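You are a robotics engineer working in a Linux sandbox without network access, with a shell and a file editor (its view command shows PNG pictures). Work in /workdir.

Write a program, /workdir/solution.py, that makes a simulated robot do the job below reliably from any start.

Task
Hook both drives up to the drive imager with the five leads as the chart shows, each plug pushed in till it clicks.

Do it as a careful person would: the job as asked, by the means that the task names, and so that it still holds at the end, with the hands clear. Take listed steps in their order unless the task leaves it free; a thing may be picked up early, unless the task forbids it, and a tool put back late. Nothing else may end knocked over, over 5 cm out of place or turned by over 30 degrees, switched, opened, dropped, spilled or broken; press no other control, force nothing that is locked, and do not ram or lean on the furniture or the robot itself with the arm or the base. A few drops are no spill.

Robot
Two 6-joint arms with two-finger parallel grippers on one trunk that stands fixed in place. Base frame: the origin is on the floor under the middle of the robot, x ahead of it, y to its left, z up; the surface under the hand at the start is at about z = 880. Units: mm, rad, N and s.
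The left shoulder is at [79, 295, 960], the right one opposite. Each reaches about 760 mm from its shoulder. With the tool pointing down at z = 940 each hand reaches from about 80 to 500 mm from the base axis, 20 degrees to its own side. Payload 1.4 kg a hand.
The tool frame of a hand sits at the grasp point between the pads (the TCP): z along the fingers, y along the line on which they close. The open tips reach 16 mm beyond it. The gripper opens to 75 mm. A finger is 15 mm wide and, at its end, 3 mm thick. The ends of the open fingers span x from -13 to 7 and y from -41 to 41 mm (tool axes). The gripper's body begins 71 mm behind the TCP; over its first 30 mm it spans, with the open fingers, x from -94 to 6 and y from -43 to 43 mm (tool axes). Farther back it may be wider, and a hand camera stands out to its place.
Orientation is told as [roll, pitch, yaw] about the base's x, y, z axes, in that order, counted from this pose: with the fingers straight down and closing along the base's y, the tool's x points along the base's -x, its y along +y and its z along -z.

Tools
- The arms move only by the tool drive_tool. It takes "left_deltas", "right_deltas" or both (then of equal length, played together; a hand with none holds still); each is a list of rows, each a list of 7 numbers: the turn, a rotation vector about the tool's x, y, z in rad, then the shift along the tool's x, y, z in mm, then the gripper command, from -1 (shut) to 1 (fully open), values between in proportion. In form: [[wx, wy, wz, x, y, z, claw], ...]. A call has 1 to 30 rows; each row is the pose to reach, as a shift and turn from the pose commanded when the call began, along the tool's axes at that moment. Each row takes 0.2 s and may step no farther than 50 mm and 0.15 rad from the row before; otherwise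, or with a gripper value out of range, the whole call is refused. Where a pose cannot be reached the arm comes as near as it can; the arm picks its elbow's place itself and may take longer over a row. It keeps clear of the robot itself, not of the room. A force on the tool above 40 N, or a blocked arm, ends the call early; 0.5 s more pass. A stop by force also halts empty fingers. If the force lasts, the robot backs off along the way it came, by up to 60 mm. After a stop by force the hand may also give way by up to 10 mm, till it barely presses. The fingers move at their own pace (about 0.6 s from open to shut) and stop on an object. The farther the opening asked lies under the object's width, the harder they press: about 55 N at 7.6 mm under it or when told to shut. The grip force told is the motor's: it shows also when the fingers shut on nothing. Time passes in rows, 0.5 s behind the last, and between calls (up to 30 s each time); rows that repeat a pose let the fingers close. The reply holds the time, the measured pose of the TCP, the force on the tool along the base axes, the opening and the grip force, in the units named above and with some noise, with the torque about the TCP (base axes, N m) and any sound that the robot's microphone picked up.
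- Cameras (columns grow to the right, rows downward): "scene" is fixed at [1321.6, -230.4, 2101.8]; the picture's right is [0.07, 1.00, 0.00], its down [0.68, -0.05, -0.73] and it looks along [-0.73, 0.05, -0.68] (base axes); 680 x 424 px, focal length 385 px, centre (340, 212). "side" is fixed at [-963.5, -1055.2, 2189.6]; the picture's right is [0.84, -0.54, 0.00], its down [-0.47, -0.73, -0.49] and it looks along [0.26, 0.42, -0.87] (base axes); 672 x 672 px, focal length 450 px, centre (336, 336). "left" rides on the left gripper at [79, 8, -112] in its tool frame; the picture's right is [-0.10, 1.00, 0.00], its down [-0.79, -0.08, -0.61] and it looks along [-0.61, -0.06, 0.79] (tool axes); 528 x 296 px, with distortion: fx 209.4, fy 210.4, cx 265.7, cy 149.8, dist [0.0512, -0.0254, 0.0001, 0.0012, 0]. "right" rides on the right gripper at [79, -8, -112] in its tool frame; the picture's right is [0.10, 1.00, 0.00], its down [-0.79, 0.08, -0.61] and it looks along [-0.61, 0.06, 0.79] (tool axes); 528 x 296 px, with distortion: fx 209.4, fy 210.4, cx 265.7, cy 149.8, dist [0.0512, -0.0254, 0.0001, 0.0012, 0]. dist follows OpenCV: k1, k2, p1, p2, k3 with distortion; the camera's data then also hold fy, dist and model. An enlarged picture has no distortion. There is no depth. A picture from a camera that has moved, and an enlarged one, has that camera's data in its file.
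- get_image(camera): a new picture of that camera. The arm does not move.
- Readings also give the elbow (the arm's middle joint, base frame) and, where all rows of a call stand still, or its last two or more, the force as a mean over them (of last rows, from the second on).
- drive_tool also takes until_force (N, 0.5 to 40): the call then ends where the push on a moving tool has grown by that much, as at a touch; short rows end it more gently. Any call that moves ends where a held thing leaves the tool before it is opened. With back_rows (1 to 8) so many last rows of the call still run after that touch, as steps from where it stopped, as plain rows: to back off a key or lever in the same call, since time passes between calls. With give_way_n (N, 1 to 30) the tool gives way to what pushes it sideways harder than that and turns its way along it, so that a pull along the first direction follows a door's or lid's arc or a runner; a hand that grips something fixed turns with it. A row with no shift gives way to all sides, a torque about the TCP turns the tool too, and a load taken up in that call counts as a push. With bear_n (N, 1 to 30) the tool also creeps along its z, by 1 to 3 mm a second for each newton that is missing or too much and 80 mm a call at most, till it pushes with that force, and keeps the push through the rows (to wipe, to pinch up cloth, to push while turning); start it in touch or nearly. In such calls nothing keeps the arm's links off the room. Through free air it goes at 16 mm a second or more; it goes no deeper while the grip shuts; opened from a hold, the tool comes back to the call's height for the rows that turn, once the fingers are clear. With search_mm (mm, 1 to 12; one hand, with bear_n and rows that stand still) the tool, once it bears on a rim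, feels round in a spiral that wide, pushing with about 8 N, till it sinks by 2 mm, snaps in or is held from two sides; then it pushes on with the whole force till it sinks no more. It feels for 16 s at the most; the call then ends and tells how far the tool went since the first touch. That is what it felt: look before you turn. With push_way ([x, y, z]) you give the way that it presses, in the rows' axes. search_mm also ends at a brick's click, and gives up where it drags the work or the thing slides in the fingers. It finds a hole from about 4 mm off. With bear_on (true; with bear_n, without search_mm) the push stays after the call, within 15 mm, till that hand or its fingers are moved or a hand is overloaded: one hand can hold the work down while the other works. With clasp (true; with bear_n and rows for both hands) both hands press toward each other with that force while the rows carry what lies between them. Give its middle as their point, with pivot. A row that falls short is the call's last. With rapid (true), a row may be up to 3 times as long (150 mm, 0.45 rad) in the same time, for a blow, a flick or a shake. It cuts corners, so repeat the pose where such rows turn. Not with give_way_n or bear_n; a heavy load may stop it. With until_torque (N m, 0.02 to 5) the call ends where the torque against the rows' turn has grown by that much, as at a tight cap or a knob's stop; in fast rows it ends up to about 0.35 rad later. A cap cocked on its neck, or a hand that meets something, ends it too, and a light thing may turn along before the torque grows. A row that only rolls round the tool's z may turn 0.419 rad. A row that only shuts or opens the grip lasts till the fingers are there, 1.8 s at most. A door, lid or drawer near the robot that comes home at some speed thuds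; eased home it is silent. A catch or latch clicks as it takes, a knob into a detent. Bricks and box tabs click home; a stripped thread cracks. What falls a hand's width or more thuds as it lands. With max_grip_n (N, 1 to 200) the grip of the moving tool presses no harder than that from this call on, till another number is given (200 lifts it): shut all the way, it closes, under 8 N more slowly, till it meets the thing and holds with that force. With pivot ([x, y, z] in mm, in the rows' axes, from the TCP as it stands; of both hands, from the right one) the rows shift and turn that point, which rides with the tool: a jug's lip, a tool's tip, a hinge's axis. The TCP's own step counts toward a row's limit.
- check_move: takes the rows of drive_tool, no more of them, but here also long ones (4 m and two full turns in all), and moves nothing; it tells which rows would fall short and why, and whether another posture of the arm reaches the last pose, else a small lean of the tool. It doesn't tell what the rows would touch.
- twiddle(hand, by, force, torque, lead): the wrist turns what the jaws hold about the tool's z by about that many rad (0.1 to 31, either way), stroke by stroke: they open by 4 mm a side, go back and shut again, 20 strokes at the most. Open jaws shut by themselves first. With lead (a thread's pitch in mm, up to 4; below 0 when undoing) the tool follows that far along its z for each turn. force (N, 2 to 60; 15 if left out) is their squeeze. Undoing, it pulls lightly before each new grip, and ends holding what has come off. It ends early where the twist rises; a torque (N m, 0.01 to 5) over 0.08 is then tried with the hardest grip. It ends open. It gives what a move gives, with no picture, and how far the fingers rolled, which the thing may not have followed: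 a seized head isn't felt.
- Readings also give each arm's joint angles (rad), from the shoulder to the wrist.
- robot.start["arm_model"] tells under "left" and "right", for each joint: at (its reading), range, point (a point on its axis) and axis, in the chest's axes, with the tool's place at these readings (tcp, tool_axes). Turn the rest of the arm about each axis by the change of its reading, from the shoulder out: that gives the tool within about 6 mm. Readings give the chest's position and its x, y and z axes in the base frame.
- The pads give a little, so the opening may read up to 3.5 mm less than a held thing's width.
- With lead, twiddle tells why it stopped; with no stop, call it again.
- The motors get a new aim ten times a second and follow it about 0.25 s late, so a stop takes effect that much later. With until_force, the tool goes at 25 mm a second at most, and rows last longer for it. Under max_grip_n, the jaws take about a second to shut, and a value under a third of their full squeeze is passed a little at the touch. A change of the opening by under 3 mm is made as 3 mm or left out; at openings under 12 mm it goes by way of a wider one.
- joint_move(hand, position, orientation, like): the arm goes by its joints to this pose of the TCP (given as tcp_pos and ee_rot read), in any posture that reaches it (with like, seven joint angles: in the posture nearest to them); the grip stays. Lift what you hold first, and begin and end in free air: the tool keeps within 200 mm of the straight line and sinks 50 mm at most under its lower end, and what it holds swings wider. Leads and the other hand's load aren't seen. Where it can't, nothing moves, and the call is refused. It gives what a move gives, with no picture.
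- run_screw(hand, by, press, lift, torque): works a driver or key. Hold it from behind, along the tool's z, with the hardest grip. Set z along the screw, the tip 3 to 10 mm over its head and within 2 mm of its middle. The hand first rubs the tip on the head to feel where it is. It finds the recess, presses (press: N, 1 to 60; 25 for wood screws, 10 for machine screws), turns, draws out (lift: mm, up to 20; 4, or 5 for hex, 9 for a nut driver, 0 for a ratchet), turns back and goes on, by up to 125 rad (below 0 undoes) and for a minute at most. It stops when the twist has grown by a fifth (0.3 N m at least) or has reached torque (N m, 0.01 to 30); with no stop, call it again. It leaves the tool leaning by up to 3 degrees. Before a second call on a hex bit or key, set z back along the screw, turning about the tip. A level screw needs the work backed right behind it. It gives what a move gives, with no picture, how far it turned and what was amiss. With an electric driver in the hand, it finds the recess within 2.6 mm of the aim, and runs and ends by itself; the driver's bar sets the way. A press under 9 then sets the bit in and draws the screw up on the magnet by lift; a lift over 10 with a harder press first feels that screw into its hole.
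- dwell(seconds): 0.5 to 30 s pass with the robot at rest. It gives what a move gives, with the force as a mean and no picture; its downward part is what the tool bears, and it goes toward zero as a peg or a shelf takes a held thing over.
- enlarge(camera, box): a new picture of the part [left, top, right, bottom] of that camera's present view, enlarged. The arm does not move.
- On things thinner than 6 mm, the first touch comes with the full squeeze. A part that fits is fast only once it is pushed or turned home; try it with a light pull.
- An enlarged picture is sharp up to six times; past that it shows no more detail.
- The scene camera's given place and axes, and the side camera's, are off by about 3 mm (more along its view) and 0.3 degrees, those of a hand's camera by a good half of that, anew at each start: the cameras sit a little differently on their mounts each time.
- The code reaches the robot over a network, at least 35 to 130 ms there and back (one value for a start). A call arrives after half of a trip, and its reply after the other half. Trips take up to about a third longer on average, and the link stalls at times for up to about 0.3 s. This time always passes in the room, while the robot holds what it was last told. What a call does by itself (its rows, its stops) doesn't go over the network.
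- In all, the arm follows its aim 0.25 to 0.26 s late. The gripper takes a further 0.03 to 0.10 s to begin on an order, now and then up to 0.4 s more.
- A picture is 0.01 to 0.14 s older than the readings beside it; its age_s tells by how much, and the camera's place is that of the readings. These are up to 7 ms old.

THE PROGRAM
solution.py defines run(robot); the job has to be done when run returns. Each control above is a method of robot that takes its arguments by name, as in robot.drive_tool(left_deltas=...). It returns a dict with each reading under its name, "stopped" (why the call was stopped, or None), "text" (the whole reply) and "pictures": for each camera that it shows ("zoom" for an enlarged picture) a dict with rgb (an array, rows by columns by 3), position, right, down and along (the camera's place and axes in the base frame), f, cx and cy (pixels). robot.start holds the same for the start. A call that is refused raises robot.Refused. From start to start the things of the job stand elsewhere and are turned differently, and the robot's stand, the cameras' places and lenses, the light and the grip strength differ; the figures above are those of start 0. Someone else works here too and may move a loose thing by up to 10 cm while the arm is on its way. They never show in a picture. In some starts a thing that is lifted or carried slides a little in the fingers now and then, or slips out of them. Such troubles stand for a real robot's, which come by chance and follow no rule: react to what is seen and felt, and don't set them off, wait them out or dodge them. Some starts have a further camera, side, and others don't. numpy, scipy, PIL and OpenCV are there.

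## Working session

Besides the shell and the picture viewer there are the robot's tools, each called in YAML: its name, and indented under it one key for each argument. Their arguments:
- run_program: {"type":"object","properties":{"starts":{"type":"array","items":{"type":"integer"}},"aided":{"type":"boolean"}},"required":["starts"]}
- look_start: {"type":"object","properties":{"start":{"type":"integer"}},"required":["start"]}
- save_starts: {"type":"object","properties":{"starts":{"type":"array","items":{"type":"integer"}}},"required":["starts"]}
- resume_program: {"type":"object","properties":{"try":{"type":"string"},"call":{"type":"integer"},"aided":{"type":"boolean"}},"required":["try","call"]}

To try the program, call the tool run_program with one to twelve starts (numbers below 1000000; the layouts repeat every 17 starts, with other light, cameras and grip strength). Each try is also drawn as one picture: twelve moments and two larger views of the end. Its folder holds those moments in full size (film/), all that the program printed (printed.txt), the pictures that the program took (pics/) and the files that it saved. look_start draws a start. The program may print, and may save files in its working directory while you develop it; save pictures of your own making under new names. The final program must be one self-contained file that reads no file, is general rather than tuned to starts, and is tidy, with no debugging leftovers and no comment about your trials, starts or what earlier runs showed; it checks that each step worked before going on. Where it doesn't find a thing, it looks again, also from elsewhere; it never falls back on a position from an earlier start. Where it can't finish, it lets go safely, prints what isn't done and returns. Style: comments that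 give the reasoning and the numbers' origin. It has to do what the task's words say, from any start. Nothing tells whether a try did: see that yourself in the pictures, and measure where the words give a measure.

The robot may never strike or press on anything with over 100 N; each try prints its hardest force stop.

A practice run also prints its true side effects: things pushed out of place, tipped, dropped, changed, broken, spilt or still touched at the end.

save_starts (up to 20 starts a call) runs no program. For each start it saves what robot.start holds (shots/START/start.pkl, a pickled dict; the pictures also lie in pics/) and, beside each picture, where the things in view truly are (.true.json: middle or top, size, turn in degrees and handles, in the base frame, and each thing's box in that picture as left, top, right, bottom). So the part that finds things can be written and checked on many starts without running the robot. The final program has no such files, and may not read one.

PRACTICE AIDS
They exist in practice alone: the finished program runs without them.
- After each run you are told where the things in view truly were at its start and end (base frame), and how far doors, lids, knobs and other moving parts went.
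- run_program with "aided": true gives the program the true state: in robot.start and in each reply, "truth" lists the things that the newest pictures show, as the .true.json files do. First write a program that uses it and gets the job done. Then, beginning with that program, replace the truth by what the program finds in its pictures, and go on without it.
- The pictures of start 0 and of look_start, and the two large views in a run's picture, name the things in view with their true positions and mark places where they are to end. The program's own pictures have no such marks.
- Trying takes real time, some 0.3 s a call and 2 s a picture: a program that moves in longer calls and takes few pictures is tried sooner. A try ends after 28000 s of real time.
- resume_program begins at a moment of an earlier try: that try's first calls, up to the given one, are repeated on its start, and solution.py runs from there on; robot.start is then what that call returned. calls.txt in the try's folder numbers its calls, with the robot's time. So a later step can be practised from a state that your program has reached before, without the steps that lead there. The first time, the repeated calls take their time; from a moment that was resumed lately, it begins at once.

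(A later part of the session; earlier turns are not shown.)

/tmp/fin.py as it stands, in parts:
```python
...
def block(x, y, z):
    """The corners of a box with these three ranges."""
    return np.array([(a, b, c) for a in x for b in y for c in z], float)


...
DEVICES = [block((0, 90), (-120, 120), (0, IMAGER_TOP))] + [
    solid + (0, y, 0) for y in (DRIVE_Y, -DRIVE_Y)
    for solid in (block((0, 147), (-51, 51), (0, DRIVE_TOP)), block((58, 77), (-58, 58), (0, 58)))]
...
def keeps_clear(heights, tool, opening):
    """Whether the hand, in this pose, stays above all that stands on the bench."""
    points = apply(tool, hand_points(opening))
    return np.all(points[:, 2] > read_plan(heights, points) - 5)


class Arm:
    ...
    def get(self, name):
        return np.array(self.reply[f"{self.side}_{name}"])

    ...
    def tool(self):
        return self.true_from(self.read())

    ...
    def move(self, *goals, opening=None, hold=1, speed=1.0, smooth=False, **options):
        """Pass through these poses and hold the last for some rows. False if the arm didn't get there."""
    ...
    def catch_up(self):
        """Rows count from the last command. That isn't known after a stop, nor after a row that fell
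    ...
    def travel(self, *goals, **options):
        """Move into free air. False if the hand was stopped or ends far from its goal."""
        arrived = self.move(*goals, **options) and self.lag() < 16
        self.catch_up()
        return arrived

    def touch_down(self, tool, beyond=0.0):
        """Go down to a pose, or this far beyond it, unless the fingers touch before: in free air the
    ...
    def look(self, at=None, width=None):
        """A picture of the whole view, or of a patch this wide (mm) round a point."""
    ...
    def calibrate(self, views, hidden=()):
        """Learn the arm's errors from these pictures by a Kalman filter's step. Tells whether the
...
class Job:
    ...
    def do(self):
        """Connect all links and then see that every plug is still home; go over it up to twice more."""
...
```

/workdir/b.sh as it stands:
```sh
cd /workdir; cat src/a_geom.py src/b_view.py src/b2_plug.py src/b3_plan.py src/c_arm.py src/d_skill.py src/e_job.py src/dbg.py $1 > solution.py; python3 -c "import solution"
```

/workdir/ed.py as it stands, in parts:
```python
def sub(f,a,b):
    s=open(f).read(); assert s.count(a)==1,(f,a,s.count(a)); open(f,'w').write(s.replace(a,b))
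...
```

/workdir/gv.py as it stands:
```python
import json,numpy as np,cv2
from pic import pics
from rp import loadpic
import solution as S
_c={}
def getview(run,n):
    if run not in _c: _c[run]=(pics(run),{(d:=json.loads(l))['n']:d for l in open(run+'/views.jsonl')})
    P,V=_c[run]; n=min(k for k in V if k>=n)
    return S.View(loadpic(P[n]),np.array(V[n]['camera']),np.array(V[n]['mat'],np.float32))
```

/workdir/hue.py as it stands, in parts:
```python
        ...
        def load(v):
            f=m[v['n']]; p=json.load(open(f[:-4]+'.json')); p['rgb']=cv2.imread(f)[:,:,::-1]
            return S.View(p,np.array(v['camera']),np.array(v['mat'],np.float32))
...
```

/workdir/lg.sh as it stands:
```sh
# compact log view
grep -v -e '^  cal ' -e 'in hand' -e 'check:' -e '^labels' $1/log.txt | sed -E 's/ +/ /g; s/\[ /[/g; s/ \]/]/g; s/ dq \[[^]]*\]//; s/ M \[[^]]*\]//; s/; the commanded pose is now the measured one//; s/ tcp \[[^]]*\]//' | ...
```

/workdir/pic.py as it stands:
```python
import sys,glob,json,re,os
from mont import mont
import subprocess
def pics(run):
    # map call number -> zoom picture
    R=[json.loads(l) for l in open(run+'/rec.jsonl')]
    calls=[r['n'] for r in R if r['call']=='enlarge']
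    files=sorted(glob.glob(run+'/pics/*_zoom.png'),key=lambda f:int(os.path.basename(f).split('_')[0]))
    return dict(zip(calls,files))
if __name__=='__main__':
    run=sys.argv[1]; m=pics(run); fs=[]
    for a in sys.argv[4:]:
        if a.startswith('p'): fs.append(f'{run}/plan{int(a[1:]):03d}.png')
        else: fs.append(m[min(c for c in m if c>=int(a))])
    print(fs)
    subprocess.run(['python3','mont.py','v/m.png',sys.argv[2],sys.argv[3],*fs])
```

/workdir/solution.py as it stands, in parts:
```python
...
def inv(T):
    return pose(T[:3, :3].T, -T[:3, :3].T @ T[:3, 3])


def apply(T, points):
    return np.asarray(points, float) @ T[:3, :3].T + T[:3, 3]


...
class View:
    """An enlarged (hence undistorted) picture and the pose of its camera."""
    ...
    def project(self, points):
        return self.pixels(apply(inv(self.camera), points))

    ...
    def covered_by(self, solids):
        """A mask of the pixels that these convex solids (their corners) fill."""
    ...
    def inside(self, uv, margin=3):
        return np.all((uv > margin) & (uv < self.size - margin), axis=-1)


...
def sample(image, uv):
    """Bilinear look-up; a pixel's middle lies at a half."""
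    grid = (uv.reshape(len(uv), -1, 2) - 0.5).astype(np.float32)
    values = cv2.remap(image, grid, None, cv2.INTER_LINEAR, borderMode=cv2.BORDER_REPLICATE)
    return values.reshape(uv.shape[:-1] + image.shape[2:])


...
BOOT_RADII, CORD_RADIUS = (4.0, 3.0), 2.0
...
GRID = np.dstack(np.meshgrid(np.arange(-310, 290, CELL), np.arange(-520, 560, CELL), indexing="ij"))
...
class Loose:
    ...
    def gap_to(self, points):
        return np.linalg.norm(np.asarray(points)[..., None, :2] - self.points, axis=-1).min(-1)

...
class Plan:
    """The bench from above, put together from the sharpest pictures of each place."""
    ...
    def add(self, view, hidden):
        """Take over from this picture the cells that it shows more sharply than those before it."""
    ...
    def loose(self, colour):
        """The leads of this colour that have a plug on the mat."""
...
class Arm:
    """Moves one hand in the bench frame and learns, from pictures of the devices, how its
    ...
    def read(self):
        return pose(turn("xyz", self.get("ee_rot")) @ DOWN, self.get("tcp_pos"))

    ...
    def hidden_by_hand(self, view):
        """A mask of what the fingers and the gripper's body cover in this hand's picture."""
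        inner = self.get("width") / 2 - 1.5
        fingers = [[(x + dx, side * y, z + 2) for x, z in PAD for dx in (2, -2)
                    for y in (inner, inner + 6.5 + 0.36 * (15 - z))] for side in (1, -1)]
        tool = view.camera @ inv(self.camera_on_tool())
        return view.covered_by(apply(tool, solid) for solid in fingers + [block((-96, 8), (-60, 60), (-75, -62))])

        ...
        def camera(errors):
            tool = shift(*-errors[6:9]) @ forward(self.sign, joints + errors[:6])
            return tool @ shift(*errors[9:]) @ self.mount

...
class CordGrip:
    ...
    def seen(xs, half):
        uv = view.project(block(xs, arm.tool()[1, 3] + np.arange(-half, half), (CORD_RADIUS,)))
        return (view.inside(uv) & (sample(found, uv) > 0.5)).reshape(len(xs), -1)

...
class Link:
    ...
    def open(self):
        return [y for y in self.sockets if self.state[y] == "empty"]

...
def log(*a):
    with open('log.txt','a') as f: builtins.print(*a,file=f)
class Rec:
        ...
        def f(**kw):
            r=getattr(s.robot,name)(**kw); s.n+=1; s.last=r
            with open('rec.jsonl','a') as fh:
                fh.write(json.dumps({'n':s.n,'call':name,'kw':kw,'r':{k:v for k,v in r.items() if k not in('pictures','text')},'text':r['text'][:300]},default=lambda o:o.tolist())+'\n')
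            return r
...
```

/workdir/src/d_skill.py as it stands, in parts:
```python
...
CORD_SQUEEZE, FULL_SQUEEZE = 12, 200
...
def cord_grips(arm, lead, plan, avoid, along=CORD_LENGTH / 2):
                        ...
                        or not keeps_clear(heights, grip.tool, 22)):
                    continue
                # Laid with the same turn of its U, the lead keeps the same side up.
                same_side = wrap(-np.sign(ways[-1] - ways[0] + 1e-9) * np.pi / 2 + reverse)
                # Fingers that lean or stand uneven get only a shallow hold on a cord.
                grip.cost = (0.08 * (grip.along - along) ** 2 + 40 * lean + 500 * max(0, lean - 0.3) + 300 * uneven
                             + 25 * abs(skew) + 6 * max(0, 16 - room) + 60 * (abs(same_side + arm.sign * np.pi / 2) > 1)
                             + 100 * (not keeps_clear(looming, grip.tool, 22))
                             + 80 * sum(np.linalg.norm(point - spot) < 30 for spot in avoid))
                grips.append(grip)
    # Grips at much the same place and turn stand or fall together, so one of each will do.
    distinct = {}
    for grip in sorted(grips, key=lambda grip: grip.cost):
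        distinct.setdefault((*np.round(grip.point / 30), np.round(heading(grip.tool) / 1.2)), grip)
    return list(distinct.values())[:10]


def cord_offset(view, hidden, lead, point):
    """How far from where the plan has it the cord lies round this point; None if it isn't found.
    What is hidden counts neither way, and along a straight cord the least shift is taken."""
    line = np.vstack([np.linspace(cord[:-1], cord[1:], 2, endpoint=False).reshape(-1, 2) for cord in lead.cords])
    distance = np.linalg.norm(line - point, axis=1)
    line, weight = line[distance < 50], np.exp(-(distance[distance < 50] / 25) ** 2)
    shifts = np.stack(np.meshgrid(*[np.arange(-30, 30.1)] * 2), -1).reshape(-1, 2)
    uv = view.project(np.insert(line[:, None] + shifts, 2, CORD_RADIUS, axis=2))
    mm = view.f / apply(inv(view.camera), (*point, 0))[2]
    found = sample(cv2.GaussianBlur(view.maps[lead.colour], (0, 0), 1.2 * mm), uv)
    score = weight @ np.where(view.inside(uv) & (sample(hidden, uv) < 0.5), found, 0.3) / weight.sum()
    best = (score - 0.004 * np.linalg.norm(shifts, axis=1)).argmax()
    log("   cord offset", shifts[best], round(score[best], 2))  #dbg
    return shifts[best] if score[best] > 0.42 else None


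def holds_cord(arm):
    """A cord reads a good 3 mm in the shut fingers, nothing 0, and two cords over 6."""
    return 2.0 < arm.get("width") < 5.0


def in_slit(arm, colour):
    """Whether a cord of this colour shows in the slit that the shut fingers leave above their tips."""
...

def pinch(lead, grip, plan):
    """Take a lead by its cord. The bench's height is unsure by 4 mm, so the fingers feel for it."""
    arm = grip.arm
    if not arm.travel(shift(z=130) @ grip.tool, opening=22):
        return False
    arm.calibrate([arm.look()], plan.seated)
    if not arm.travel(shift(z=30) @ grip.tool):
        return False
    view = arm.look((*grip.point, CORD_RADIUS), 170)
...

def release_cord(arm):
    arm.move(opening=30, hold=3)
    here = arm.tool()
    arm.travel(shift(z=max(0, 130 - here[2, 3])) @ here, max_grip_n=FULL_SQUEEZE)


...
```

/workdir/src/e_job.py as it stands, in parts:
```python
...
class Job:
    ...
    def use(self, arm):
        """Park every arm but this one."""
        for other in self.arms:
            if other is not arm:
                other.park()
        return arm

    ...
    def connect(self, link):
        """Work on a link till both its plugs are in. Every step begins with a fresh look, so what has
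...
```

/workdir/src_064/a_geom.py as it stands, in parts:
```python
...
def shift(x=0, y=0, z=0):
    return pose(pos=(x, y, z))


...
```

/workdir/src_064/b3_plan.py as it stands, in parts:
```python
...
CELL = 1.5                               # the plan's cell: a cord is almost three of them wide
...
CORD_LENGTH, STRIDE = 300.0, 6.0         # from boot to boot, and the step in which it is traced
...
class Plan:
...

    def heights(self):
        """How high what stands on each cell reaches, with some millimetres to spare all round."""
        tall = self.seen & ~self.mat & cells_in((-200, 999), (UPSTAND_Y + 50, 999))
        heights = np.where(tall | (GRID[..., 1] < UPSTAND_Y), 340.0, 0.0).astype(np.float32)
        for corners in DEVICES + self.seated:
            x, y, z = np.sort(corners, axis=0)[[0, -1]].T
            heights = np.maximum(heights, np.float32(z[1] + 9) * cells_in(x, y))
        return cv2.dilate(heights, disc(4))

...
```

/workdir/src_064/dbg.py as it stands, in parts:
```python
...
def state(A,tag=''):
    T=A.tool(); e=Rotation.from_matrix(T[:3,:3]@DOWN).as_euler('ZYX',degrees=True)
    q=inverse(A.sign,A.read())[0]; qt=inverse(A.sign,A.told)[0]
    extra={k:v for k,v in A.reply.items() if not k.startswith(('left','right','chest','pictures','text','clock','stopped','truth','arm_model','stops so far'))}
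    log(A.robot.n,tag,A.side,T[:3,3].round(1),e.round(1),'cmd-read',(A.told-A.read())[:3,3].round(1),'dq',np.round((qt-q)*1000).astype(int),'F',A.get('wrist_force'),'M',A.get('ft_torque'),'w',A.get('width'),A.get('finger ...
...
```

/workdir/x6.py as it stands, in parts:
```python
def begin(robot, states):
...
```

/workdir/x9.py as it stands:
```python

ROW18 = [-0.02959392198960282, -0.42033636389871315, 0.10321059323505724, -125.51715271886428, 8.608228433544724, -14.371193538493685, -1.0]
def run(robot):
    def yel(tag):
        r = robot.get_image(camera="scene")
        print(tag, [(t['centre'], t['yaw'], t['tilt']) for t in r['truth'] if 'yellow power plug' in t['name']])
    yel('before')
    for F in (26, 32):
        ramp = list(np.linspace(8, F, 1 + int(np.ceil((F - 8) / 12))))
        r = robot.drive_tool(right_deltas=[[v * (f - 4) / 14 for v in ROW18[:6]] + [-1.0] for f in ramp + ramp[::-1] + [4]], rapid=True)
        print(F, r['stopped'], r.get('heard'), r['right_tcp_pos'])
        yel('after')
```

```bash
cd /workdir && sh b.sh && cat > pn.py <<'E'
"""Collect the recorded pinches: plan cord, plan camera, the two pinch views."""
import sys,glob,re,json,pickle,numpy as np
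import solution as S
from gv import getview
S.log=lambda *a:None
def collect(run):
    R={(d:=json.loads(l))['n']:d for l in open(run+'/rec.jsonl')}
    st=pickle.load(open(run+'/start.pkl','rb'))
    class Rb: start=st
    arms={s:S.Arm(Rb,s) for s in('left','right')}
    def vh(n):
        side=R[n]['kw']['camera']; a=arms[side]
        k=max(k for k in R if k<n and side+'_width' in R[k]['r']); a.reply=R[k]['r']
        v=getview(run,n); return v,a.hidden_by_hand(v)
    L=open(run+'/log.txt').read().split('\n'); seen=[]; out=[]
    for i,l in enumerate(L):
        if m:=re.match(r'(\d+) seen',l): seen.append(int(m[1]))
        m=re.match(r'CARRY (\w+) \[.*?\] by (\w+) at \[\s*(\S+)\s+(\S+?)\s*\]',l) or re.match(r'(?:SWING|DRAW) (\w+) (\w+) \[\s*(\S+)\s+(\S+?)\s*\]',l)
        if m:
            o=[x for x in L[i:i+9] if 'cord offset' in x]
            if o:
                w=None
                for x in L[i+1:i+25]:
                    if re.match(r'\d+\s+(shut|higher)',x): w=float(re.search(r' w (\S+)',x)[1])
                    if ' seen ' in x or 'laid' in x: break
                mo=re.match(r'\s+cord offset \[\s*(\S+)\s+(\S+?)\s*\] (\S+)',o[0]); old=tuple(map(float,mo.groups()))
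                odd=np.hypot(*old[:2])>=7 or old[2]<0.7 or not w
                if odd or np.random.rand()<0.3:
                    n=seen[-1]; zs=[]; k=n
                    while R[k]['call']=='enlarge' and R[k-1]['call']=='drive_tool' and R[k-2]['call']=='enlarge' and R[k-3]['call']=='enlarge' and len(zs)<12:
                        zs=[k-2,k]+zs; k-=4
                        while k>1 and R[k]['call']!='enlarge': k-=1
                    plan=S.Plan([])
                    for z in zs: plan.add(*vh(z))
                    p=np.array([float(m[3]),float(m[4])])
                    leads=plan.loose(m[1]) if zs else []
                    if leads:
                        lead=min(leads,key=lambda ld:ld.gap_to(p))
                        ns=[k for k in sorted(R) if k>n and R[k]['call']=='enlarge'][:2]
                        if lead.gap_to(p)<5:
                            vs=[]
                            for k in ns:
                                v,h=vh(k); h=np.maximum(h,v.covered_by(S.DEVICES))
                                vs.append(dict(n=k,f=v.f,centre=v.centre,size=v.size,camera=v.camera,map=v.maps[m[1]].astype(np.float16),hidden=h>0))
                            cell=tuple(np.round((p-S.GRID[0,0])/S.CELL).astype(int))
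                            out.append(dict(run=run,kind=l.split()[0],colour=m[1],point=p,cords=lead.cords,eye=plan.views[plan.source[cell]].camera[:3,3],views=vs,old=old,w=w))
        if re.match('CARRY|SWING|DRAW|PLUG|PLACE',l) and 'FAILED' not in l: pass
    return out
if __name__=='__main__':
    np.random.seed(0); D=[]
    for run in sorted(sum((glob.glob(f'runs/{r}_*') for r in sys.argv[2:]),[])):
        try: D+=collect(run)
        except Exception as e: print(run,repr(e))
    pickle.dump(D,open(sys.argv[1],'wb')); print(len(D))
E
(timeout 560 python3 pn.py /tmp/pn1.pkl 052 056 063 &  timeout 560 python3 pn.py /tmp/pn2.pkl 062 065 061; wait)
```

```text
61
runs/063_start260 KeyError('left')
56
```

```bash
cd /workdir && cat > pe.py <<'E'
import pickle,numpy as np,cv2,sys,time
import solution as S
from solution import sample,apply,inv,CORD_RADIUS
D=pickle.load(open('/tmp/pn1.pkl','rb'))+pickle.load(open('/tmp/pn2.pkl','rb'))
def mk(d,colour):
    v=S.View.__new__(S.View); v.f,v.centre,v.size,v.camera=d['f'],d['centre'],d['size'],d['camera']
    v.maps={colour:d['map'].astype(np.float32)}; v.hid=d['hidden'].astype(np.float32); return v
def match(views,colour,cords,point,eye,pen=0.008,hp=0.002,R=20,slopes=(0,-0.5,0.5)):
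    # the stretch of the nearest trace round the point
    cord=min(cords,key=lambda c:np.linalg.norm(c-point,axis=1).min())
    line=np.linspace(cord[:-1],cord[1:],2,endpoint=False,axis=1).reshape(-1,2)
    s=(np.arange(len(line))-np.linalg.norm(line-point,axis=1).argmin())*3.0
    line,s=line[abs(s)<45],s[abs(s)<45]; weight=np.exp(-(s/25)**2); weight/=weight.sum()
    shifts=np.stack(np.meshgrid(*[np.arange(-R,R+.1)]*2,[0]),-1).reshape(-1,3)
    blur=[cv2.GaussianBlur(v.maps[colour],(0,0),1.2*v.f/apply(inv(v.camera),(*point,0))[2]) for v in views]
    best=[]
    flat=np.insert(line,2,CORD_RADIUS,axis=1)
    for h in range(0,61,8):
        for sl in slopes if h else (0,):
            pts=flat+(eye-flat)*np.maximum(h+sl*s,0)[:,None]/eye[2]
            sc=0
            for v,b in zip(views,blur):
                uv=v.project(pts[:,None]+shifts)
                sc=sc+weight@np.where(v.inside(uv)&(sample(v.hid,uv)<0.5),sample(b,uv),0.3)/len(views)
            val=sc-pen*np.linalg.norm(shifts,axis=1)-hp*h-0.04*abs(sl)
            k=val.argmax(); p=np.r_[point,2]; tot=(eye-p)*h/eye[2]+shifts[k]
            best.append((val[k],sc[k],h,sl,shifts[k][:2],tot[:2]))
    return max(best,key=lambda b:b[0]),best[0]
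if __name__=='__main__':
  for d in D:
    vs=[mk(v,d['colour']) for v in d['views']]; old=d['old']
    t=time.time(); b,f=match(vs,d['colour'],d['cords'],d['point'],d['eye']); t=time.time()-t
    b1,f1=match(vs[:1],d['colour'],d['cords'],d['point'],d['eye'])
    odd=np.hypot(*old[:2])>=7 or old[2]<0.7 or not d['w']
    if odd or b[2] or b1[2] or np.hypot(*(b[5]-old[:2]))>3:
        print(d['run'][5:].replace('start',''),d['views'][1]['n'],d['kind'][0],'old %d %d %.2f'%old,'w',d['w'],'| both h%d s%+.1f sh%s tot%s %.2f (flat %.2f)'%(b[2],b[3],b[4].astype(int),b[5].round().astype(int),b[1],f[1]),'| far h%d tot%s %.2f'%(b1[2],b1[5].round().astype(int),b1[1]))
  print(len(D),t)
E
python3 pe.py
```

```text
052_205 444 C old 7 8 0.70 w 0.0 | both h48 s+0.5 sh[-1  1] tot[-12  10] 0.83 (flat 0.56) | far h48 tot[-11  10] 0.89
052_205 484 C old 3 8 0.69 w 0.0 | both h48 s+0.5 sh[1 0] tot[-10   9] 0.86 (flat 0.62) | far h48 tot[-11  10] 0.89
052_205 523 C old 0 1 0.29 w None | both h8 s+0.5 sh[2 0] tot[1 1] 0.68 (flat 0.58) | far h8 tot[1 1] 0.82
052_205 558 C old -12 30 0.60 w 0.2 | both h56 s+0.0 sh[ 8 -1] tot[-5 10] 0.74 (flat 0.48) | far h40 tot[-7 13] 0.90
052_205 833 S old -9 8 0.66 w 1.7 | both h16 s+0.0 sh[-1  1] tot[-9 11] 0.62 (flat 0.66) | far h16 tot[-7 13] 0.67
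052_205 911 S old -13 21 0.81 w 2.0 | both h16 s+0.0 sh[-8  8] tot[-15  17] 0.80 (flat 0.77) | far h24 tot[-15  15] 0.82
052_206 177 C old -7 -3 0.81 w 2.3 | both h8 s+0.0 sh[-2  0] tot[-4 -3] 0.65 (flat 0.61) | far h8 tot[-3 -4] 0.60
052_209 60 C old -25 -2 0.56 w 0.0 | both h16 s-0.5 sh[-6 -1] tot[-9  7] 0.54 (flat 0.51) | far h16 tot[-9  7] 0.75
052_213 29 C old 0 1 0.48 w 2.0 | both h0 s+0.0 sh[-1  0] tot[-1  0] 0.67 (flat 0.67) | far h0 tot[-2 -1] 0.90
052_214 361 C old 3 -2 0.51 w 1.9 | both h0 s+0.0 sh[3 1] tot[3 1] 0.59 (flat 0.59) | far h0 tot[4 1] 0.72
052_224 518 C old -10 -30 0.68 w 4.1 | both h40 s+0.0 sh[18 11] tot[ 6 12] 0.46 (flat 0.42) | far h24 tot[13 10] 0.66
052_224 559 C old 7 2 0.78 w 2.0 | both h8 s+0.0 sh[2 2] tot[1 0] 0.59 (flat 0.55) | far h8 tot[ 0 -1] 0.82
052_224 588 C old -2 5 0.86 w 1.7 | both h0 s+0.0 sh[-2  4] tot[-2  4] 0.68 (flat 0.68) | far h8 tot[0 0] 0.76
056_215 376 C old 0 19 0.54 w 3.4 | both h8 s+0.5 sh[4 5] tot[2 7] 0.65 (flat 0.58) | far h24 tot[-8  7] 0.67
056_215 490 D old -4 -2 0.65 w 1.9 | both h8 s+0.5 sh[-2  1] tot[-6  0] 0.64 (flat 0.58) | far h8 tot[-6  0] 0.54
056_215 581 D old -10 -6 0.41 w None | both h8 s+0.5 sh[-6  1] tot[-10   0] 0.72 (flat 0.57) | far h16 tot[-10   0] 0.73
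056_219 26 C old -3 1 0.94 w 2.1 | both h8 s+0.0 sh[ 0 -2] tot[-1  2] 0.93 (flat 0.91) | far h8 tot[-1  2] 0.92
056_221 27 C old 3 1 0.90 w 2.4 | both h8 s+0.0 sh[ 1 -5] tot[ 0 -3] 0.84 (flat 0.80) | far h0 tot[0 0] 0.90
056_222 227 C old -2 -2 0.88 w 0.0 | both h0 s+0.0 sh[-1 -1] tot[-1 -1] 0.85 (flat 0.85) | far h0 tot[-1 -1] 0.85
056_223 153 C old -6 -6 0.83 w 2.6 | both h0 s+0.0 sh[-6 -6] tot[-6 -6] 0.82 (flat 0.82) | far h8 tot[-4 -5] 0.79
056_226 57 C old -29 -4 0.53 w 0.0 | both h8 s-0.5 sh[-11  -2] tot[-12   2] 0.56 (flat 0.50) | far h8 tot[-12   2] 0.71
056_226 565 C old 0 -7 0.85 w 2.3 | both h0 s+0.0 sh[ 0 -6] tot[ 0 -6] 0.72 (flat 0.72) | far h0 tot[ 0 -6] 0.59
062_260 57 C old -27 -5 0.53 w 0.0 | both h16 s-0.5 sh[-5 -3] tot[-8  5] 0.52 (flat 0.48) | far h8 tot[-9  2] 0.70
062_260 462 S old -29 4 0.72 w 0.0 | both h32 s+0.0 sh[-11 -17] tot[-25 -12] 0.60 (flat 0.41) | far h24 tot[-22   1] 0.61
062_260 497 S old -28 -19 0.40 w None | both h40 s+0.0 sh[ 0 -6] tot[-15   1] 0.48 (flat 0.47) | far h16 tot[-14 -17] 0.74
062_260 531 S old -29 -20 0.40 w None | both h40 s+0.0 sh[-1 -6] tot[-16   1] 0.48 (flat 0.49) | far h16 tot[-14 -17] 0.76
062_260 565 S old -14 7 0.61 w 3.2 | both h8 s-0.5 sh[-8  4] tot[-11   7] 0.65 (flat 0.51) | far h8 tot[-9  6] 0.70
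062_260 584 D old -5 7 0.68 w 3.2 | both h8 s-0.5 sh[ 0 -2] tot[-2  1] 0.67 (flat 0.61) | far h8 tot[-2  1] 0.65
062_260 634 C old -6 9 0.68 w 3.6 | both h8 s-0.5 sh[-2  3] tot[-4  5] 0.78 (flat 0.71) | far h8 tot[-3  3] 0.84
062_260 820 C old -7 -30 0.72 w 5.0 | both h56 s+0.0 sh[  2 -10] tot[-20 -33] 0.74 (flat 0.67) | far h56 tot[-23 -33] 0.94
062_260 902 S old 29 14 0.60 w None | both h16 s+0.5 sh[-13  -3] tot[-21   2] 0.63 (flat 0.57) | far h0 tot[16 10] 0.65
062_260 926 D old -19 17 0.47 w 0.0 | both h32 s+0.0 sh[-4  1] tot[-16   2] 0.66 (flat 0.68) | far h40 tot[-15   1] 0.91
062_260 944 D old -14 13 0.64 w 3.2 | both h24 s+0.0 sh[-4  3] tot[-12   3] 0.76 (flat 0.76) | far h32 tot[-13   0] 0.90
062_260 999 D old -5 7 0.88 w 2.9 | both h16 s+0.0 sh[0 0] tot[-4 -2] 0.87 (flat 0.82) | far h8 tot[-4  1] 0.87
062_265 324 C old 6 -2 0.59 w 3.2 | both h8 s+0.5 sh[ 9 -1] tot[ 5 -2] 0.72 (flat 0.63) | far h0 tot[ 7 -1] 0.76
062_268 321 C old -3 -7 0.89 w 3.4 | both h0 s+0.0 sh[-3 -7] tot[-3 -7] 0.82 (flat 0.82) | far h0 tot[-3 -8] 0.76
062_275 26 C old -2 -1 0.86 w 3.6 | both h8 s+0.0 sh[ 1 -1] tot[0 3] 0.86 (flat 0.84) | far h0 tot[-1  1] 0.84
065_274 152 C old -9 -5 0.83 w 3.2 | both h8 s+0.0 sh[-3  0] tot[-5 -3] 0.78 (flat 0.75) | far h8 tot[-6 -4] 0.73
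065_277 57 C old -7 -2 0.85 w 0.0 | both h32 s+0.5 sh[-1 -2] tot[-6 15] 0.68 (flat 0.53) | far h16 tot[-5 12] 0.65
065_282 377 C old 4 -5 0.66 w 3.2 | both h0 s+0.0 sh[ 4 -3] tot[ 4 -3] 0.66 (flat 0.66) | far h0 tot[ 5 -3] 0.71
065_294 100 C old -13 -12 0.62 w 0.0 | both h32 s-0.5 sh[ 1 -4] tot[-4 13] 0.76 (flat 0.50) | far h16 tot[-6  8] 0.71
065_294 128 C old -14 -6 0.64 w 0.0 | both h32 s-0.5 sh[ 1 -4] tot[-4 12] 0.73 (flat 0.50) | far h16 tot[-6  8] 0.62
065_294 155 C old 30 30 0.35 w None | both h32 s-0.5 sh[ 4 16] tot[-2 35] 0.77 (flat 0.01) | far h56 tot[-8 36] 0.77
065_294 175 C old -13 -7 0.71 w 0.0 | both h32 s-0.5 sh[ 1 -4] tot[-4 13] 0.75 (flat 0.54) | far h16 tot[-6  8] 0.70
065_294 203 C old 30 30 0.41 w None | both h56 s-0.5 sh[0 2] tot[-12  35] 0.72 (flat 0.00) | far h56 tot[-12  36] 0.76
065_299 318 C old 2 -5 0.62 w 3.5 | both h0 s+0.0 sh[ 4 -5] tot[ 4 -5] 0.57 (flat 0.57) | far h0 tot[ 5 -5] 0.67
117 0.15905141830444336
```

```bash
cd /workdir && cat > /tmp/e10.py <<'E'
from ed import *
s=open('src/d_skill.py').read()
a=s.index('def cord_offset('); b=s.index('def holds_cord(')
s=s[:a]+'''def cord_offset(views, lead, point, plan):
    """How far (x, y, z) from where the plan has it the cord runs at this point, by these pictures and their
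    masks; None if it isn't found. A twisted cord arches up to 55 mm off the mat, and the plan then has it
    displaced along its camera's rays: so heights and slopes are tried along those. What is hidden counts
    neither way, and of equal fits the one nearest to the plan is taken."""
    cord = min(lead.cords, key=lambda cord: np.linalg.norm(cord - point, axis=1).min())
    line = np.linspace(cord[:-1], cord[1:], 2, endpoint=False, axis=1).reshape(-1, 2)
    along = (np.arange(len(line)) - np.linalg.norm(line - point, axis=1).argmin()) * STRIDE / 2
    line, along = np.insert(line[abs(along) < 45], 2, CORD_RADIUS, axis=1), along[abs(along) < 45]
    weight, eye = np.exp(-(along / 25) ** 2), plan.eye(point)
    shifts, fits = block(np.arange(-20, 21), np.arange(-20, 21), (0,)), []
    scales = [view.f / apply(inv(view.camera), (*point, 0))[2] for view, _ in views]
    maps = [cv2.GaussianBlur(view.maps[lead.colour], (0, 0), 1.2 * mm) for (view, _), mm in zip(views, scales)]
    for height, slope in [(0, 0), *itertools.product(range(8, 57, 8), (0, -0.5, 0.5))]:
        raised, score = line + (eye - line) * np.maximum(height + slope * along, 0)[:, None] / eye[2], 0
        for (view, hidden), colour in zip(views, maps):
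            uv = view.project(raised[:, None] + shifts)
            found = np.where(view.inside(uv) & (sample(hidden, uv) < 0.5), sample(colour, uv), 0.3)
            score = score + weight @ found / weight.sum() / len(views)
        merit = score - 0.008 * np.linalg.norm(shifts, axis=1) - 0.002 * height - 0.04 * abs(slope)
        best = merit.argmax()
        fits.append((merit[best], score[best], shifts[best] + (eye - (*point, 0)) * height / eye[2]))
    _, score, offset = max(fits, key=lambda fit: fit[0])
    log("   cord offset", offset.round(), round(score, 2))  #dbg
    return offset if score > 0.42 else None


'''+s[b:]
a=s.index('def pinch('); b=s.index('def release_cord(')
s=s[:a]+'''def find_cord(lead, grip, plan):
    """Come down over a cord in two steps, with a picture at each. Gives its offset from the plan, or None."""
    def masked(view):
        return view, np.maximum(arm.hidden_by_hand(view), view.covered_by(DEVICES))

    arm = grip.arm
    if not arm.travel(shift(z=130) @ grip.tool, opening=22):
        return None
    far = arm.look()
    arm.calibrate([far], plan.seated)
    offset = cord_offset([masked(far)], lead, grip.point, plan)
    if offset is None or not keeps_clear(plan.heights(), shift(*offset + (0, 0, 30)) @ grip.tool, 22):
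        offset = np.zeros(3)
    if not arm.travel(shift(*offset + (0, 0, 30)) @ grip.tool):
        return None
    near = arm.look(offset + (*grip.point, CORD_RADIUS), 170)
    return cord_offset([masked(far), masked(near)], lead, grip.point, plan)


def pinch(lead, grip, plan):
    """Take a lead by its cord. The bench's height is unsure by 4 mm, so the fingers feel for it; but
    a cord that arches is taken in the air, 10 mm above their tips."""
    arm, offset = grip.arm, find_cord(lead, grip, plan)
    if offset is None:
        return False
    offset[2] = offset[2] - 10 if offset[2] > 15 else 0
    # Where the cord lies nearer to something than was thought, a spot a little along it will do.
    way, heights = np.array([np.cos(grip.way), np.sin(grip.way), 0]), plan.heights()
    tools = [shift(*(offset + along * way)) @ grip.tool for along in (0, -6, 6, -12, 12)]
    tools = [tool for tool in tools if keeps_clear(heights, shift(z=4) @ tool, 18)]
    if not tools:
        return False
    if offset[2]:
        arm.move(shift(z=25) @ tools[0], tools[0], speed=0.3)
    else:
        arm.touch_down(tools[0], beyond=5)
    state(arm, "   down")  #dbg
    arm.move(opening=0, hold=6, max_grip_n=CORD_SQUEEZE)
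    state(arm, "   shut")  #dbg
    # Only the fingers' last 15 mm grip a cord.
    for rise in (15, 28, 41):
        if arm.get("width") > 2.0 or not in_slit(arm, lead.colour):
            break
        arm.move(opening=22, hold=4)
        arm.move(shift(z=rise) @ tools[0], speed=0.3)
        arm.move(opening=0, hold=6)
        state(arm, "   higher")  #dbg
    lifted = holds_cord(arm) and arm.move(shift(z=12) @ arm.tool(), speed=0.3, hold=0)
    arm.catch_up()
    return lifted and holds_cord(arm)


'''+s[b:]
open('src/d_skill.py','w').write(s)
sub('src/d_skill.py', "+ 80 * sum(np.linalg.norm(point - spot)", "+ 120 * sum(np.linalg.norm(point - spot)")
sub('src/b3_plan.py', '''    def heights(self):
''', '''    def eye(self, point):
        """Where the camera was from whose picture the plan has this point."""
        return self.views[self.source[tuple(np.int32((point - GRID[0, 0]) / CELL))]].camera[:3, 3]

    def heights(self):
''')
E
PYTHONPATH=. python3 /tmp/e10.py && grep -n -A3 '^def block\|^def shift' src/a_geom.py && sh b.sh && python3 final.py /tmp/fin.py && cat > pe2.py <<'E'
from pe import *
S.log=lambda *a:None
class P:
    def __init__(s,e): s.e=e
    def eye(s,p): return s.e
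class Ld: pass
mx=0
for d in D:
    vs=[mk(v,d['colour']) for v in d['views']]; ld=Ld(); ld.cords=d['cords']; ld.colour=d['colour']
    o=S.cord_offset([(v,v.hid) for v in vs],ld,d['point'],P(d['eye'])); o1=S.cord_offset([(vs[0],vs[0].hid)],ld,d['point'],P(d['eye']))
    if o is None or o1 is None or o[2]>15 or o1[2]>15: print(d['run'][5:],d['views'][1]['n'],d['old'],d['w'],o1,o)
    elif d['w']: mx=max(mx,np.hypot(*(o[:2]-d['old'][:2]))) if np.hypot(*d['old'][:2])<10 else mx
print(mx)
E
python3 pe2.py
```

```text
32:def shift(x=0, y=0, z=0):
33-    return pose(pos=(x, y, z))
34-
35-
undefined set()
unused []
unused attrs []
1965 lines; 0 over 120
052_start205 444 (7.0, 8.0, 0.7) 0.0 [-10.86   9.6   48.  ] [-11.86   9.6   48.  ]
052_start205 484 (3.0, 8.0, 0.69) 0.0 [-10.69   9.7   48.  ] [-9.69  8.7  48.  ]
052_start205 558 (-12.0, 30.0, 0.6) 0.2 [-6.98 12.56 40.  ] [-4.57  9.58 56.  ]
052_start205 833 (-9.0, 8.0, 0.66) 1.7 [-7.45 12.9  16.  ] [-9.45 10.9  16.  ]
052_start205 911 (-13.0, 21.0, 0.81) 2.0 [-14.89  14.93  24.  ] [-14.6   16.62  16.  ]
052_start209 60 (-25.0, -2.0, 0.56) 0.0 [-8.64  7.01 16.  ] [-8.64  7.01 16.  ]
052_start224 518 (-10.0, -30.0, 0.68) 4.1 [12.92 10.33 24.  ] [ 6.19 11.55 40.  ]
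056_start215 376 (0.0, 19.0, 0.54) 3.4 [-8.18  7.23 24.  ] [2.27 6.74 8.  ]
056_start215 581 (-10.0, -6.0, 0.41) None [-10.41   0.04  16.  ] [-10.2   -0.48   8.  ]
062_start260 57 (-27.0, -5.0, 0.53) 0.0 [-9.37  2.1   8.  ] [-7.74  5.19 16.  ]
062_start260 462 (-29.0, 4.0, 0.72) 0.0 [-21.53   0.56  24.  ] [-25.05 -12.25  32.  ]
062_start260 497 (-28.0, -19.0, 0.4) None [-13.89 -17.07  16.  ] [-14.73   1.33  40.  ]
062_start260 531 (-29.0, -20.0, 0.4) None [-13.89 -17.01  16.  ] [-15.71   1.48  40.  ]
062_start260 820 (-7.0, -30.0, 0.72) 5.0 [-22.59 -32.72  56.  ] [-19.59 -32.72  56.  ]
062_start260 902 (29.0, 14.0, 0.6) None [16. 10.  0.] [-21.48   1.59  16.  ]
062_start260 926 (-19.0, 17.0, 0.47) 0.0 [-14.98   0.91  40.  ] [-15.98   1.72  32.  ]
062_start260 944 (-14.0, 13.0, 0.64) 3.2 [-12.57   0.4   32.  ] [-11.93   2.55  24.  ]
062_start260 999 (-5.0, 7.0, 0.88) 2.9 [-4.12  0.95  8.  ] [-4.23 -2.1  16.  ]
065_start277 57 (-7.0, -2.0, 0.85) 0.0 [-4.6  11.58 16.  ] [-6.21 15.16 32.  ]
065_start294 100 (-13.0, -12.0, 0.62) 0.0 [-5.55  8.28 16.  ] [-4.1  12.55 32.  ]
065_start294 128 (-14.0, -6.0, 0.64) 0.0 [-5.59  8.19 16.  ] [-4.17 12.37 32.  ]
065_start294 155 (30.0, 30.0, 0.35) None [-7.99 36.07 56.  ] [-2.28 34.9  32.  ]
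065_start294 175 (-13.0, -7.0, 0.71) 0.0 [-5.57  8.3  16.  ] [-4.14 12.6  32.  ]
065_start294 203 (30.0, 30.0, 0.41) None [-12.16  35.66  56.  ] [-12.16  34.66  56.  ]
6.375964854417384
```

```bash
cd /workdir && cat > /tmp/e11.py <<'E'
from ed import *
sub('src/d_skill.py', """    if offset[2]:
        arm.move(shift(z=25) @ tools[0], tools[0], speed=0.3)
    else:
        arm.touch_down(tools[0], beyond=5)
""", """    arm.touch_down(tools[0], beyond=0 if offset[2] else 5)
""")
sub('src/d_skill.py', "if offset[2] > 15 else 0", "if offset[2] > 20 else 0")
sub('src/d_skill.py', "a cord that arches is taken in the air, 10 mm above their tips.", "a cord that arches over their pads is taken in the air, 10 mm above their tips.")
E
PYTHONPATH=. python3 /tmp/e11.py; cat > x7c.py <<'E'
def run(robot):
    robot, job = begin(robot, [])
    job.connect(job.links[0])
    job.use(None)
    log("RESULT", [l.state for l in job.links])
E
cat x6.py x7c.py > x9.py && sh b.sh x9.py; sed -n '78,84p' runs/065_start294/calls.txt | tr '\n' ';'
```

```text
78 152.9 s drive_tool;79 156.5 s drive_tool;80 156.7 s enlarge;81 158.2 s drive_tool;82 159.6 s drive_tool;83 163.7 s drive_tool;84 165.7 s drive_tool;
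```

resume_program:
  try: "065_start294"
  call: 83

```text
start 294: the program ran to its end; ended at 593 s after 258 calls; force stops 1, the hardest at 40 N; side effects: none; picture: runs/069_start294/film.png
truly, at the start (base frame, mm): red data lead middle [304.0, -79.0, 743.0]; red data plug middle [400.0, -95.0, 745.0], turned -115.0 degrees; red data plug middle [375.0, -141.0, 745.0], turned -115.0 degrees; yellow power lead middle [401.0, 318.0, 743.0]; yellow power plug middle [475.0, 380.0, 745.0], turned -67.0 degrees; yellow power plug middle [497.0, 329.0, 745.0], turned -67.0 degrees; green serial lead middle [312.0, -8.0, 768.0]; green serial plug middle [392.0, 18.0, 746.0], turned -42.0 degrees; green serial plug middle [404.0, -30.0, 749.0], turned -15.0 degrees; yellow power lead middle [630.0, -330.0, 743.0]; yellow power plug middle [674.0, -238.0, 745.0], turned -70.0 degrees; yellow power plug middle [693.0, -291.0, 745.0], turned -70.0 degrees; blue data lead middle [336.0, 96.0, 743.0]; blue data plug middle [432.0, 105.0, 745.0], turned -101.0 degrees; blue data plug middle [421.0, 50.0, 745.0], turned -101.0 degrees; plug-in power module middle [320.0, 523.0, 763.0], turned -90.0 degrees
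truly, at the end (base frame, mm): red data lead middle [308.0, 247.0, 753.0]; red data plug middle [395.0, 288.0, 750.0], turned -87.0 degrees; red data plug middle [397.0, 219.0, 750.0], turned -83.0 degrees; yellow power lead middle [314.0, 365.0, 744.0]; yellow power plug middle [403.0, 409.0, 746.0], turned -84.0 degrees; yellow power plug middle [409.0, 329.0, 746.0], turned -92.0 degrees; green serial lead middle [383.0, 56.0, 760.0]; green serial plug middle [465.0, -32.0, 776.0], turned -90.0 degrees; yellow power lead middle [630.0, -330.0, 743.0]; yellow power plug middle [674.0, -238.0, 745.0], turned -70.0 degrees; yellow power plug middle [693.0, -291.0, 745.0], turned -70.0 degrees; blue data lead middle [314.0, -307.0, 743.0]; blue data plug middle [412.0, -329.0, 746.0], turned -87.0 degrees; plug-in power module middle [320.0, 523.0, 763.0], turned -90.0 degrees; slim graphics card middle [465.0, 520.0, 783.0], turned -90.0 degrees
```

```bash
cd /workdir && sh lg.sh runs/069_start294 150 | grep -v '^ *short' | sed -E 's/ seen .*(green [^|]*).*/ seen \1/; s/cmd-read \[[^]]*\] //' | head -110
```

```text
RESYNC [-0.2 0.2 -0.3] False
RESYNC [0. 0. 0.] False
24 seen green (-86,52,11) (-74,5,-13) [300, 300] 
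CARRY green [-80.26 29.06] by left at [-216.76 21.75] longer 150.0 lean 0.0 to 90.0 cost 0 0
 cord offset [-12. 3. 8.] 0.7
 cord offset [-11. 4. 8.] 0.54
34 down left [-228.7 24.4 19.] [-116.3 -0.1 0.2] F [-1.1 0.6 7.7] w 21.4 0.5 
35 shut left [-228.3 25.4 19.] [-116.5 0.3 0.1] F [-1.4 1. 6.] w 0.0 37.3 
 in slit 0.0
RESYNC [0.86 1. -13.96] True
37 laid left [-228.4 25.3 20.6] [-116.5 0.5 0.2] F [1. -2. 1.5] w 0.0 37.2 
 CARRY FAILED
51 seen green (-51,5,-8) (-65,19,0) [300, 300] 
CARRY red [-90.36 -83.36] by left at [-225.95 -21.95] longer 150.0 lean 0.0 to 264.0 cost 0 39
 cord offset [-1. 1. 0.] 0.75
 cord offset [-1. 1. 0.] 0.78
62 down left [-229.1 -21.1 15.5] [-110.9 -0.3 0.5] F [-0.3 1.7 5.5] w 21.8 0.1 
63 shut left [-230.1 -20. 15.2] [-110.7 0.1 -0.1] F [-0.5 0.1 6.] w 3.2 14.2 
67 laid left [-218.9 270.9 21.4] [-89.9 -0.2 0.1] F [-0.7 0.6 0.1] w 3.2 14.1 
 strands 2 uneven 0.0 over the edge 0
82 seen green (-53,6,-9) (-102,18,-179 ROLL31) [6, 6] 
87 seen green (-53,6,-9) (-102,18,-179 ROLL31) [6, 6] 
97 seen green (-101,16,178) [54] 
CARRY green [-101.78 16.65] by right at [-39.16 8.33] longer 258.0 lean 0.0 to -78.0 cost 993 1055
 cord offset [-10. 1. 16.] 0.99
 cord offset [-10. 1. 16.] 0.99
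106 down right [-51.8 10.4 29.9] [143.6 0.5 -0.2] F [-1.5 -1.2 8.] w 22.3 0.5 
107 shut right [-49.5 11.6 30.1] [143.8 1.2 -0.8] F [-1.9 -0.1 7.8] w 0.0 3.7 
 in slit 0.0
RESYNC [-3.78 -1.42 -20.29] True
RESYNC MOVED 2.5980762113532436 None
109 laid right [-49.2 10.1 32.2] [143.6 1.5 -0.7] F [-0.3 1.1 0.] w 0.0 3.7 
 CARRY FAILED
122 seen green (-50,7,-9) (-65,21,0) [300, 300] 
CARRY red [-78.32 267.07] by left at [-218.21 269.85] longer 150.0 lean 0.0 to 276.0 cost 0 44
 cord offset [0. -1. 0.] 0.75
 cord offset [0. -1. 0.] 0.82
130 down left [-220.6 268.7 15.4] [-88.6 -0.3 0.3] F [-0.6 0.2 5.1] w 22.3 0.3 
131 shut left [-222.7 269.1 15.3] [-88.5 -0.2 -0.4] F [0.4 -0.4 3.8] w 2.9 25.8 
134 laid left [-223.5 281.5 22.2] [-90. -0.2 0.2] F [0.4 0.9 0.2] w 2.9 26.0 
 strands 2 uneven 0.0 over the edge 0
149 seen green (-50,7,-9) (-65,21,0) [12, 300] 
154 seen green (-50,7,-9) (-65,21,0) [12, 300] 
164 seen green (-103,18,-179) [54] 
CARRY green [-103.18 18.5] by right at [-41.72 9.22] longer 258.0 lean 0.0 to -78.0 cost 1113 1175
 cord offset [-6. -0. 8.] 0.99
 cord offset [-10. 1. 16.] 1.0
173 down right [-52.1 10.5 29.5] [142.9 0.3 -0.2] F [-2.2 -1.6 7.2] w 22.0 0.2 
174 shut right [-50.6 10.2 29.7] [142.9 0.8 -0.5] F [-1.5 -1.4 6.2] w 0.0 10.8 
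 in slit 0.0
RESYNC [-2.95 0.17 -18.1] True
176 laid right [-49.9 9.7 31.2] [142.8 1.1 -0.4] F [1.8 1.7 0.5] w 0.0 10.7 
 CARRY FAILED
189 seen green (-50,7,-11) (-66,22,0) [300, 300] 
PLUG green [-66.6 22.7 5.5] ypr [-0.4 -0.8 0.8] to 177.0 left tilt 0.5
 hover [-66.2 22.8 6.5] ypr [-0.9 0.1 -0.8] 0.7755102040816326
196 down left [-73.3 23.6 22.1] [-0.9 -29. -0.3] F [-2.8 2. 7.6] w 22.0 0.0 
197 shut left [-69.9 20.4 23.3] [-0.6 -29.7 -1.3] F [-2.7 1.2 6.9] w 10.6 51.8 
 tip [-13.3 -5. 2.5] ypr [-0.2 0.5 1.2] miss [-5.82 -4.53] aim [0. 0.7]
 tip [-0.2 0.4 0.7] ypr [0.4 1.1 -0.2] miss [0.37 0.19] aim [0. 0.7]
 push 18 None 2.3 [2.2 -1.4 -1.4]
 push 26 None 3.7 [-2.5 -1.3 1.9]
STOP stopped in row 6 (left hand): the arm was blocked
 push 32 None 4.2 [-0.5 -0.1 -2.8]
STOP stopped in row 6 (left hand): the force on the tool passed its limit at 40 N (the readings are from after the stop)
 push 38 None 4.9 [-3.5 -0.9 -1.7]
STOP stopped in row 6 (left hand): the arm was blocked
 push 44 None 5.3 [-4. 1.9 3.5]
 stuck 3.0542702952759626
 PUSH FAILED True
FELL SHORT [-9.8 0.43 18.6]
RESYNC [-9.8 0.43 18.6] False
 in socket green 177.0 [-3.9 -0.7 0.] ypr [1.9 -0.6 -0.2] 0.82
 in socket green 177.0 [-3.9 -0.7 0.] ypr [1.9 -0.6 0.2] 0.8
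AGAIN green 177.0 3.9100351811372445
223 shut left [-23.8 177.1 49.6] [0.3 -28.5 0.2] F [-1.8 1.5 2.] w 11.0 51.6 
 tip [1.7 0.1 2.8] ypr [0.6 -7.4 -0.4] miss [0.19 3.32] aim [0. 0.7]
 push 18 None 4.5 [-5.2 0.4 2.9]
 push 26 snap 7.2 [-5.9 0.2 -3.]
 push 18 None 7.1 [-0.4 -0.9 0.9]
 in socket green 177.0 [0.6 0.1 -0.] ypr [-0.2 0.3 0.4] 0.86
239 seen green (-62,63,-60) [300] 
PLUG green [-62.4 63.4 5.4] ypr [-60.7 0.4 -1.2] to 3 left tilt 0.5
 hover [-63.2 63.5 6.8] ypr [-61. -0.1 -0.2] 0.9896907216494846
244 down left [-65.8 70. 18.6] [-61.3 -28.8 0.3] F [-1.4 1.3 1.4] w 22.1 0.0 
245 shut left [-67.8 69. 18.5] [-61.2 -28.9 -0.2] F [-1.3 1. 3.5] w 11.0 52.0 
 tip [-11.3 1.5 2.6] ypr [-0.2 -0.8 1.] miss [0.94 -3.1] aim [0. 0.7]
 tip [0.8 -0.3 0.1] ypr [-0. -0.5 -0.7] miss [-0.24 0.2] aim [0. 0.7]
 push 18 snap 6.9 [-6.2 2.6 -1.4]
 push 18 None 7.7 [-1.6 -1.5 -2.3]
 PUSH OK
RESULT [{177.0: 'home', 3: 'home'}, {210.0: 'empty', 43: 'empty'}, {249.0: 'empty', 90: 'empty'}, {-45: 'empty', -185.0: 'empty'}, {-92: 'empty', -229
```

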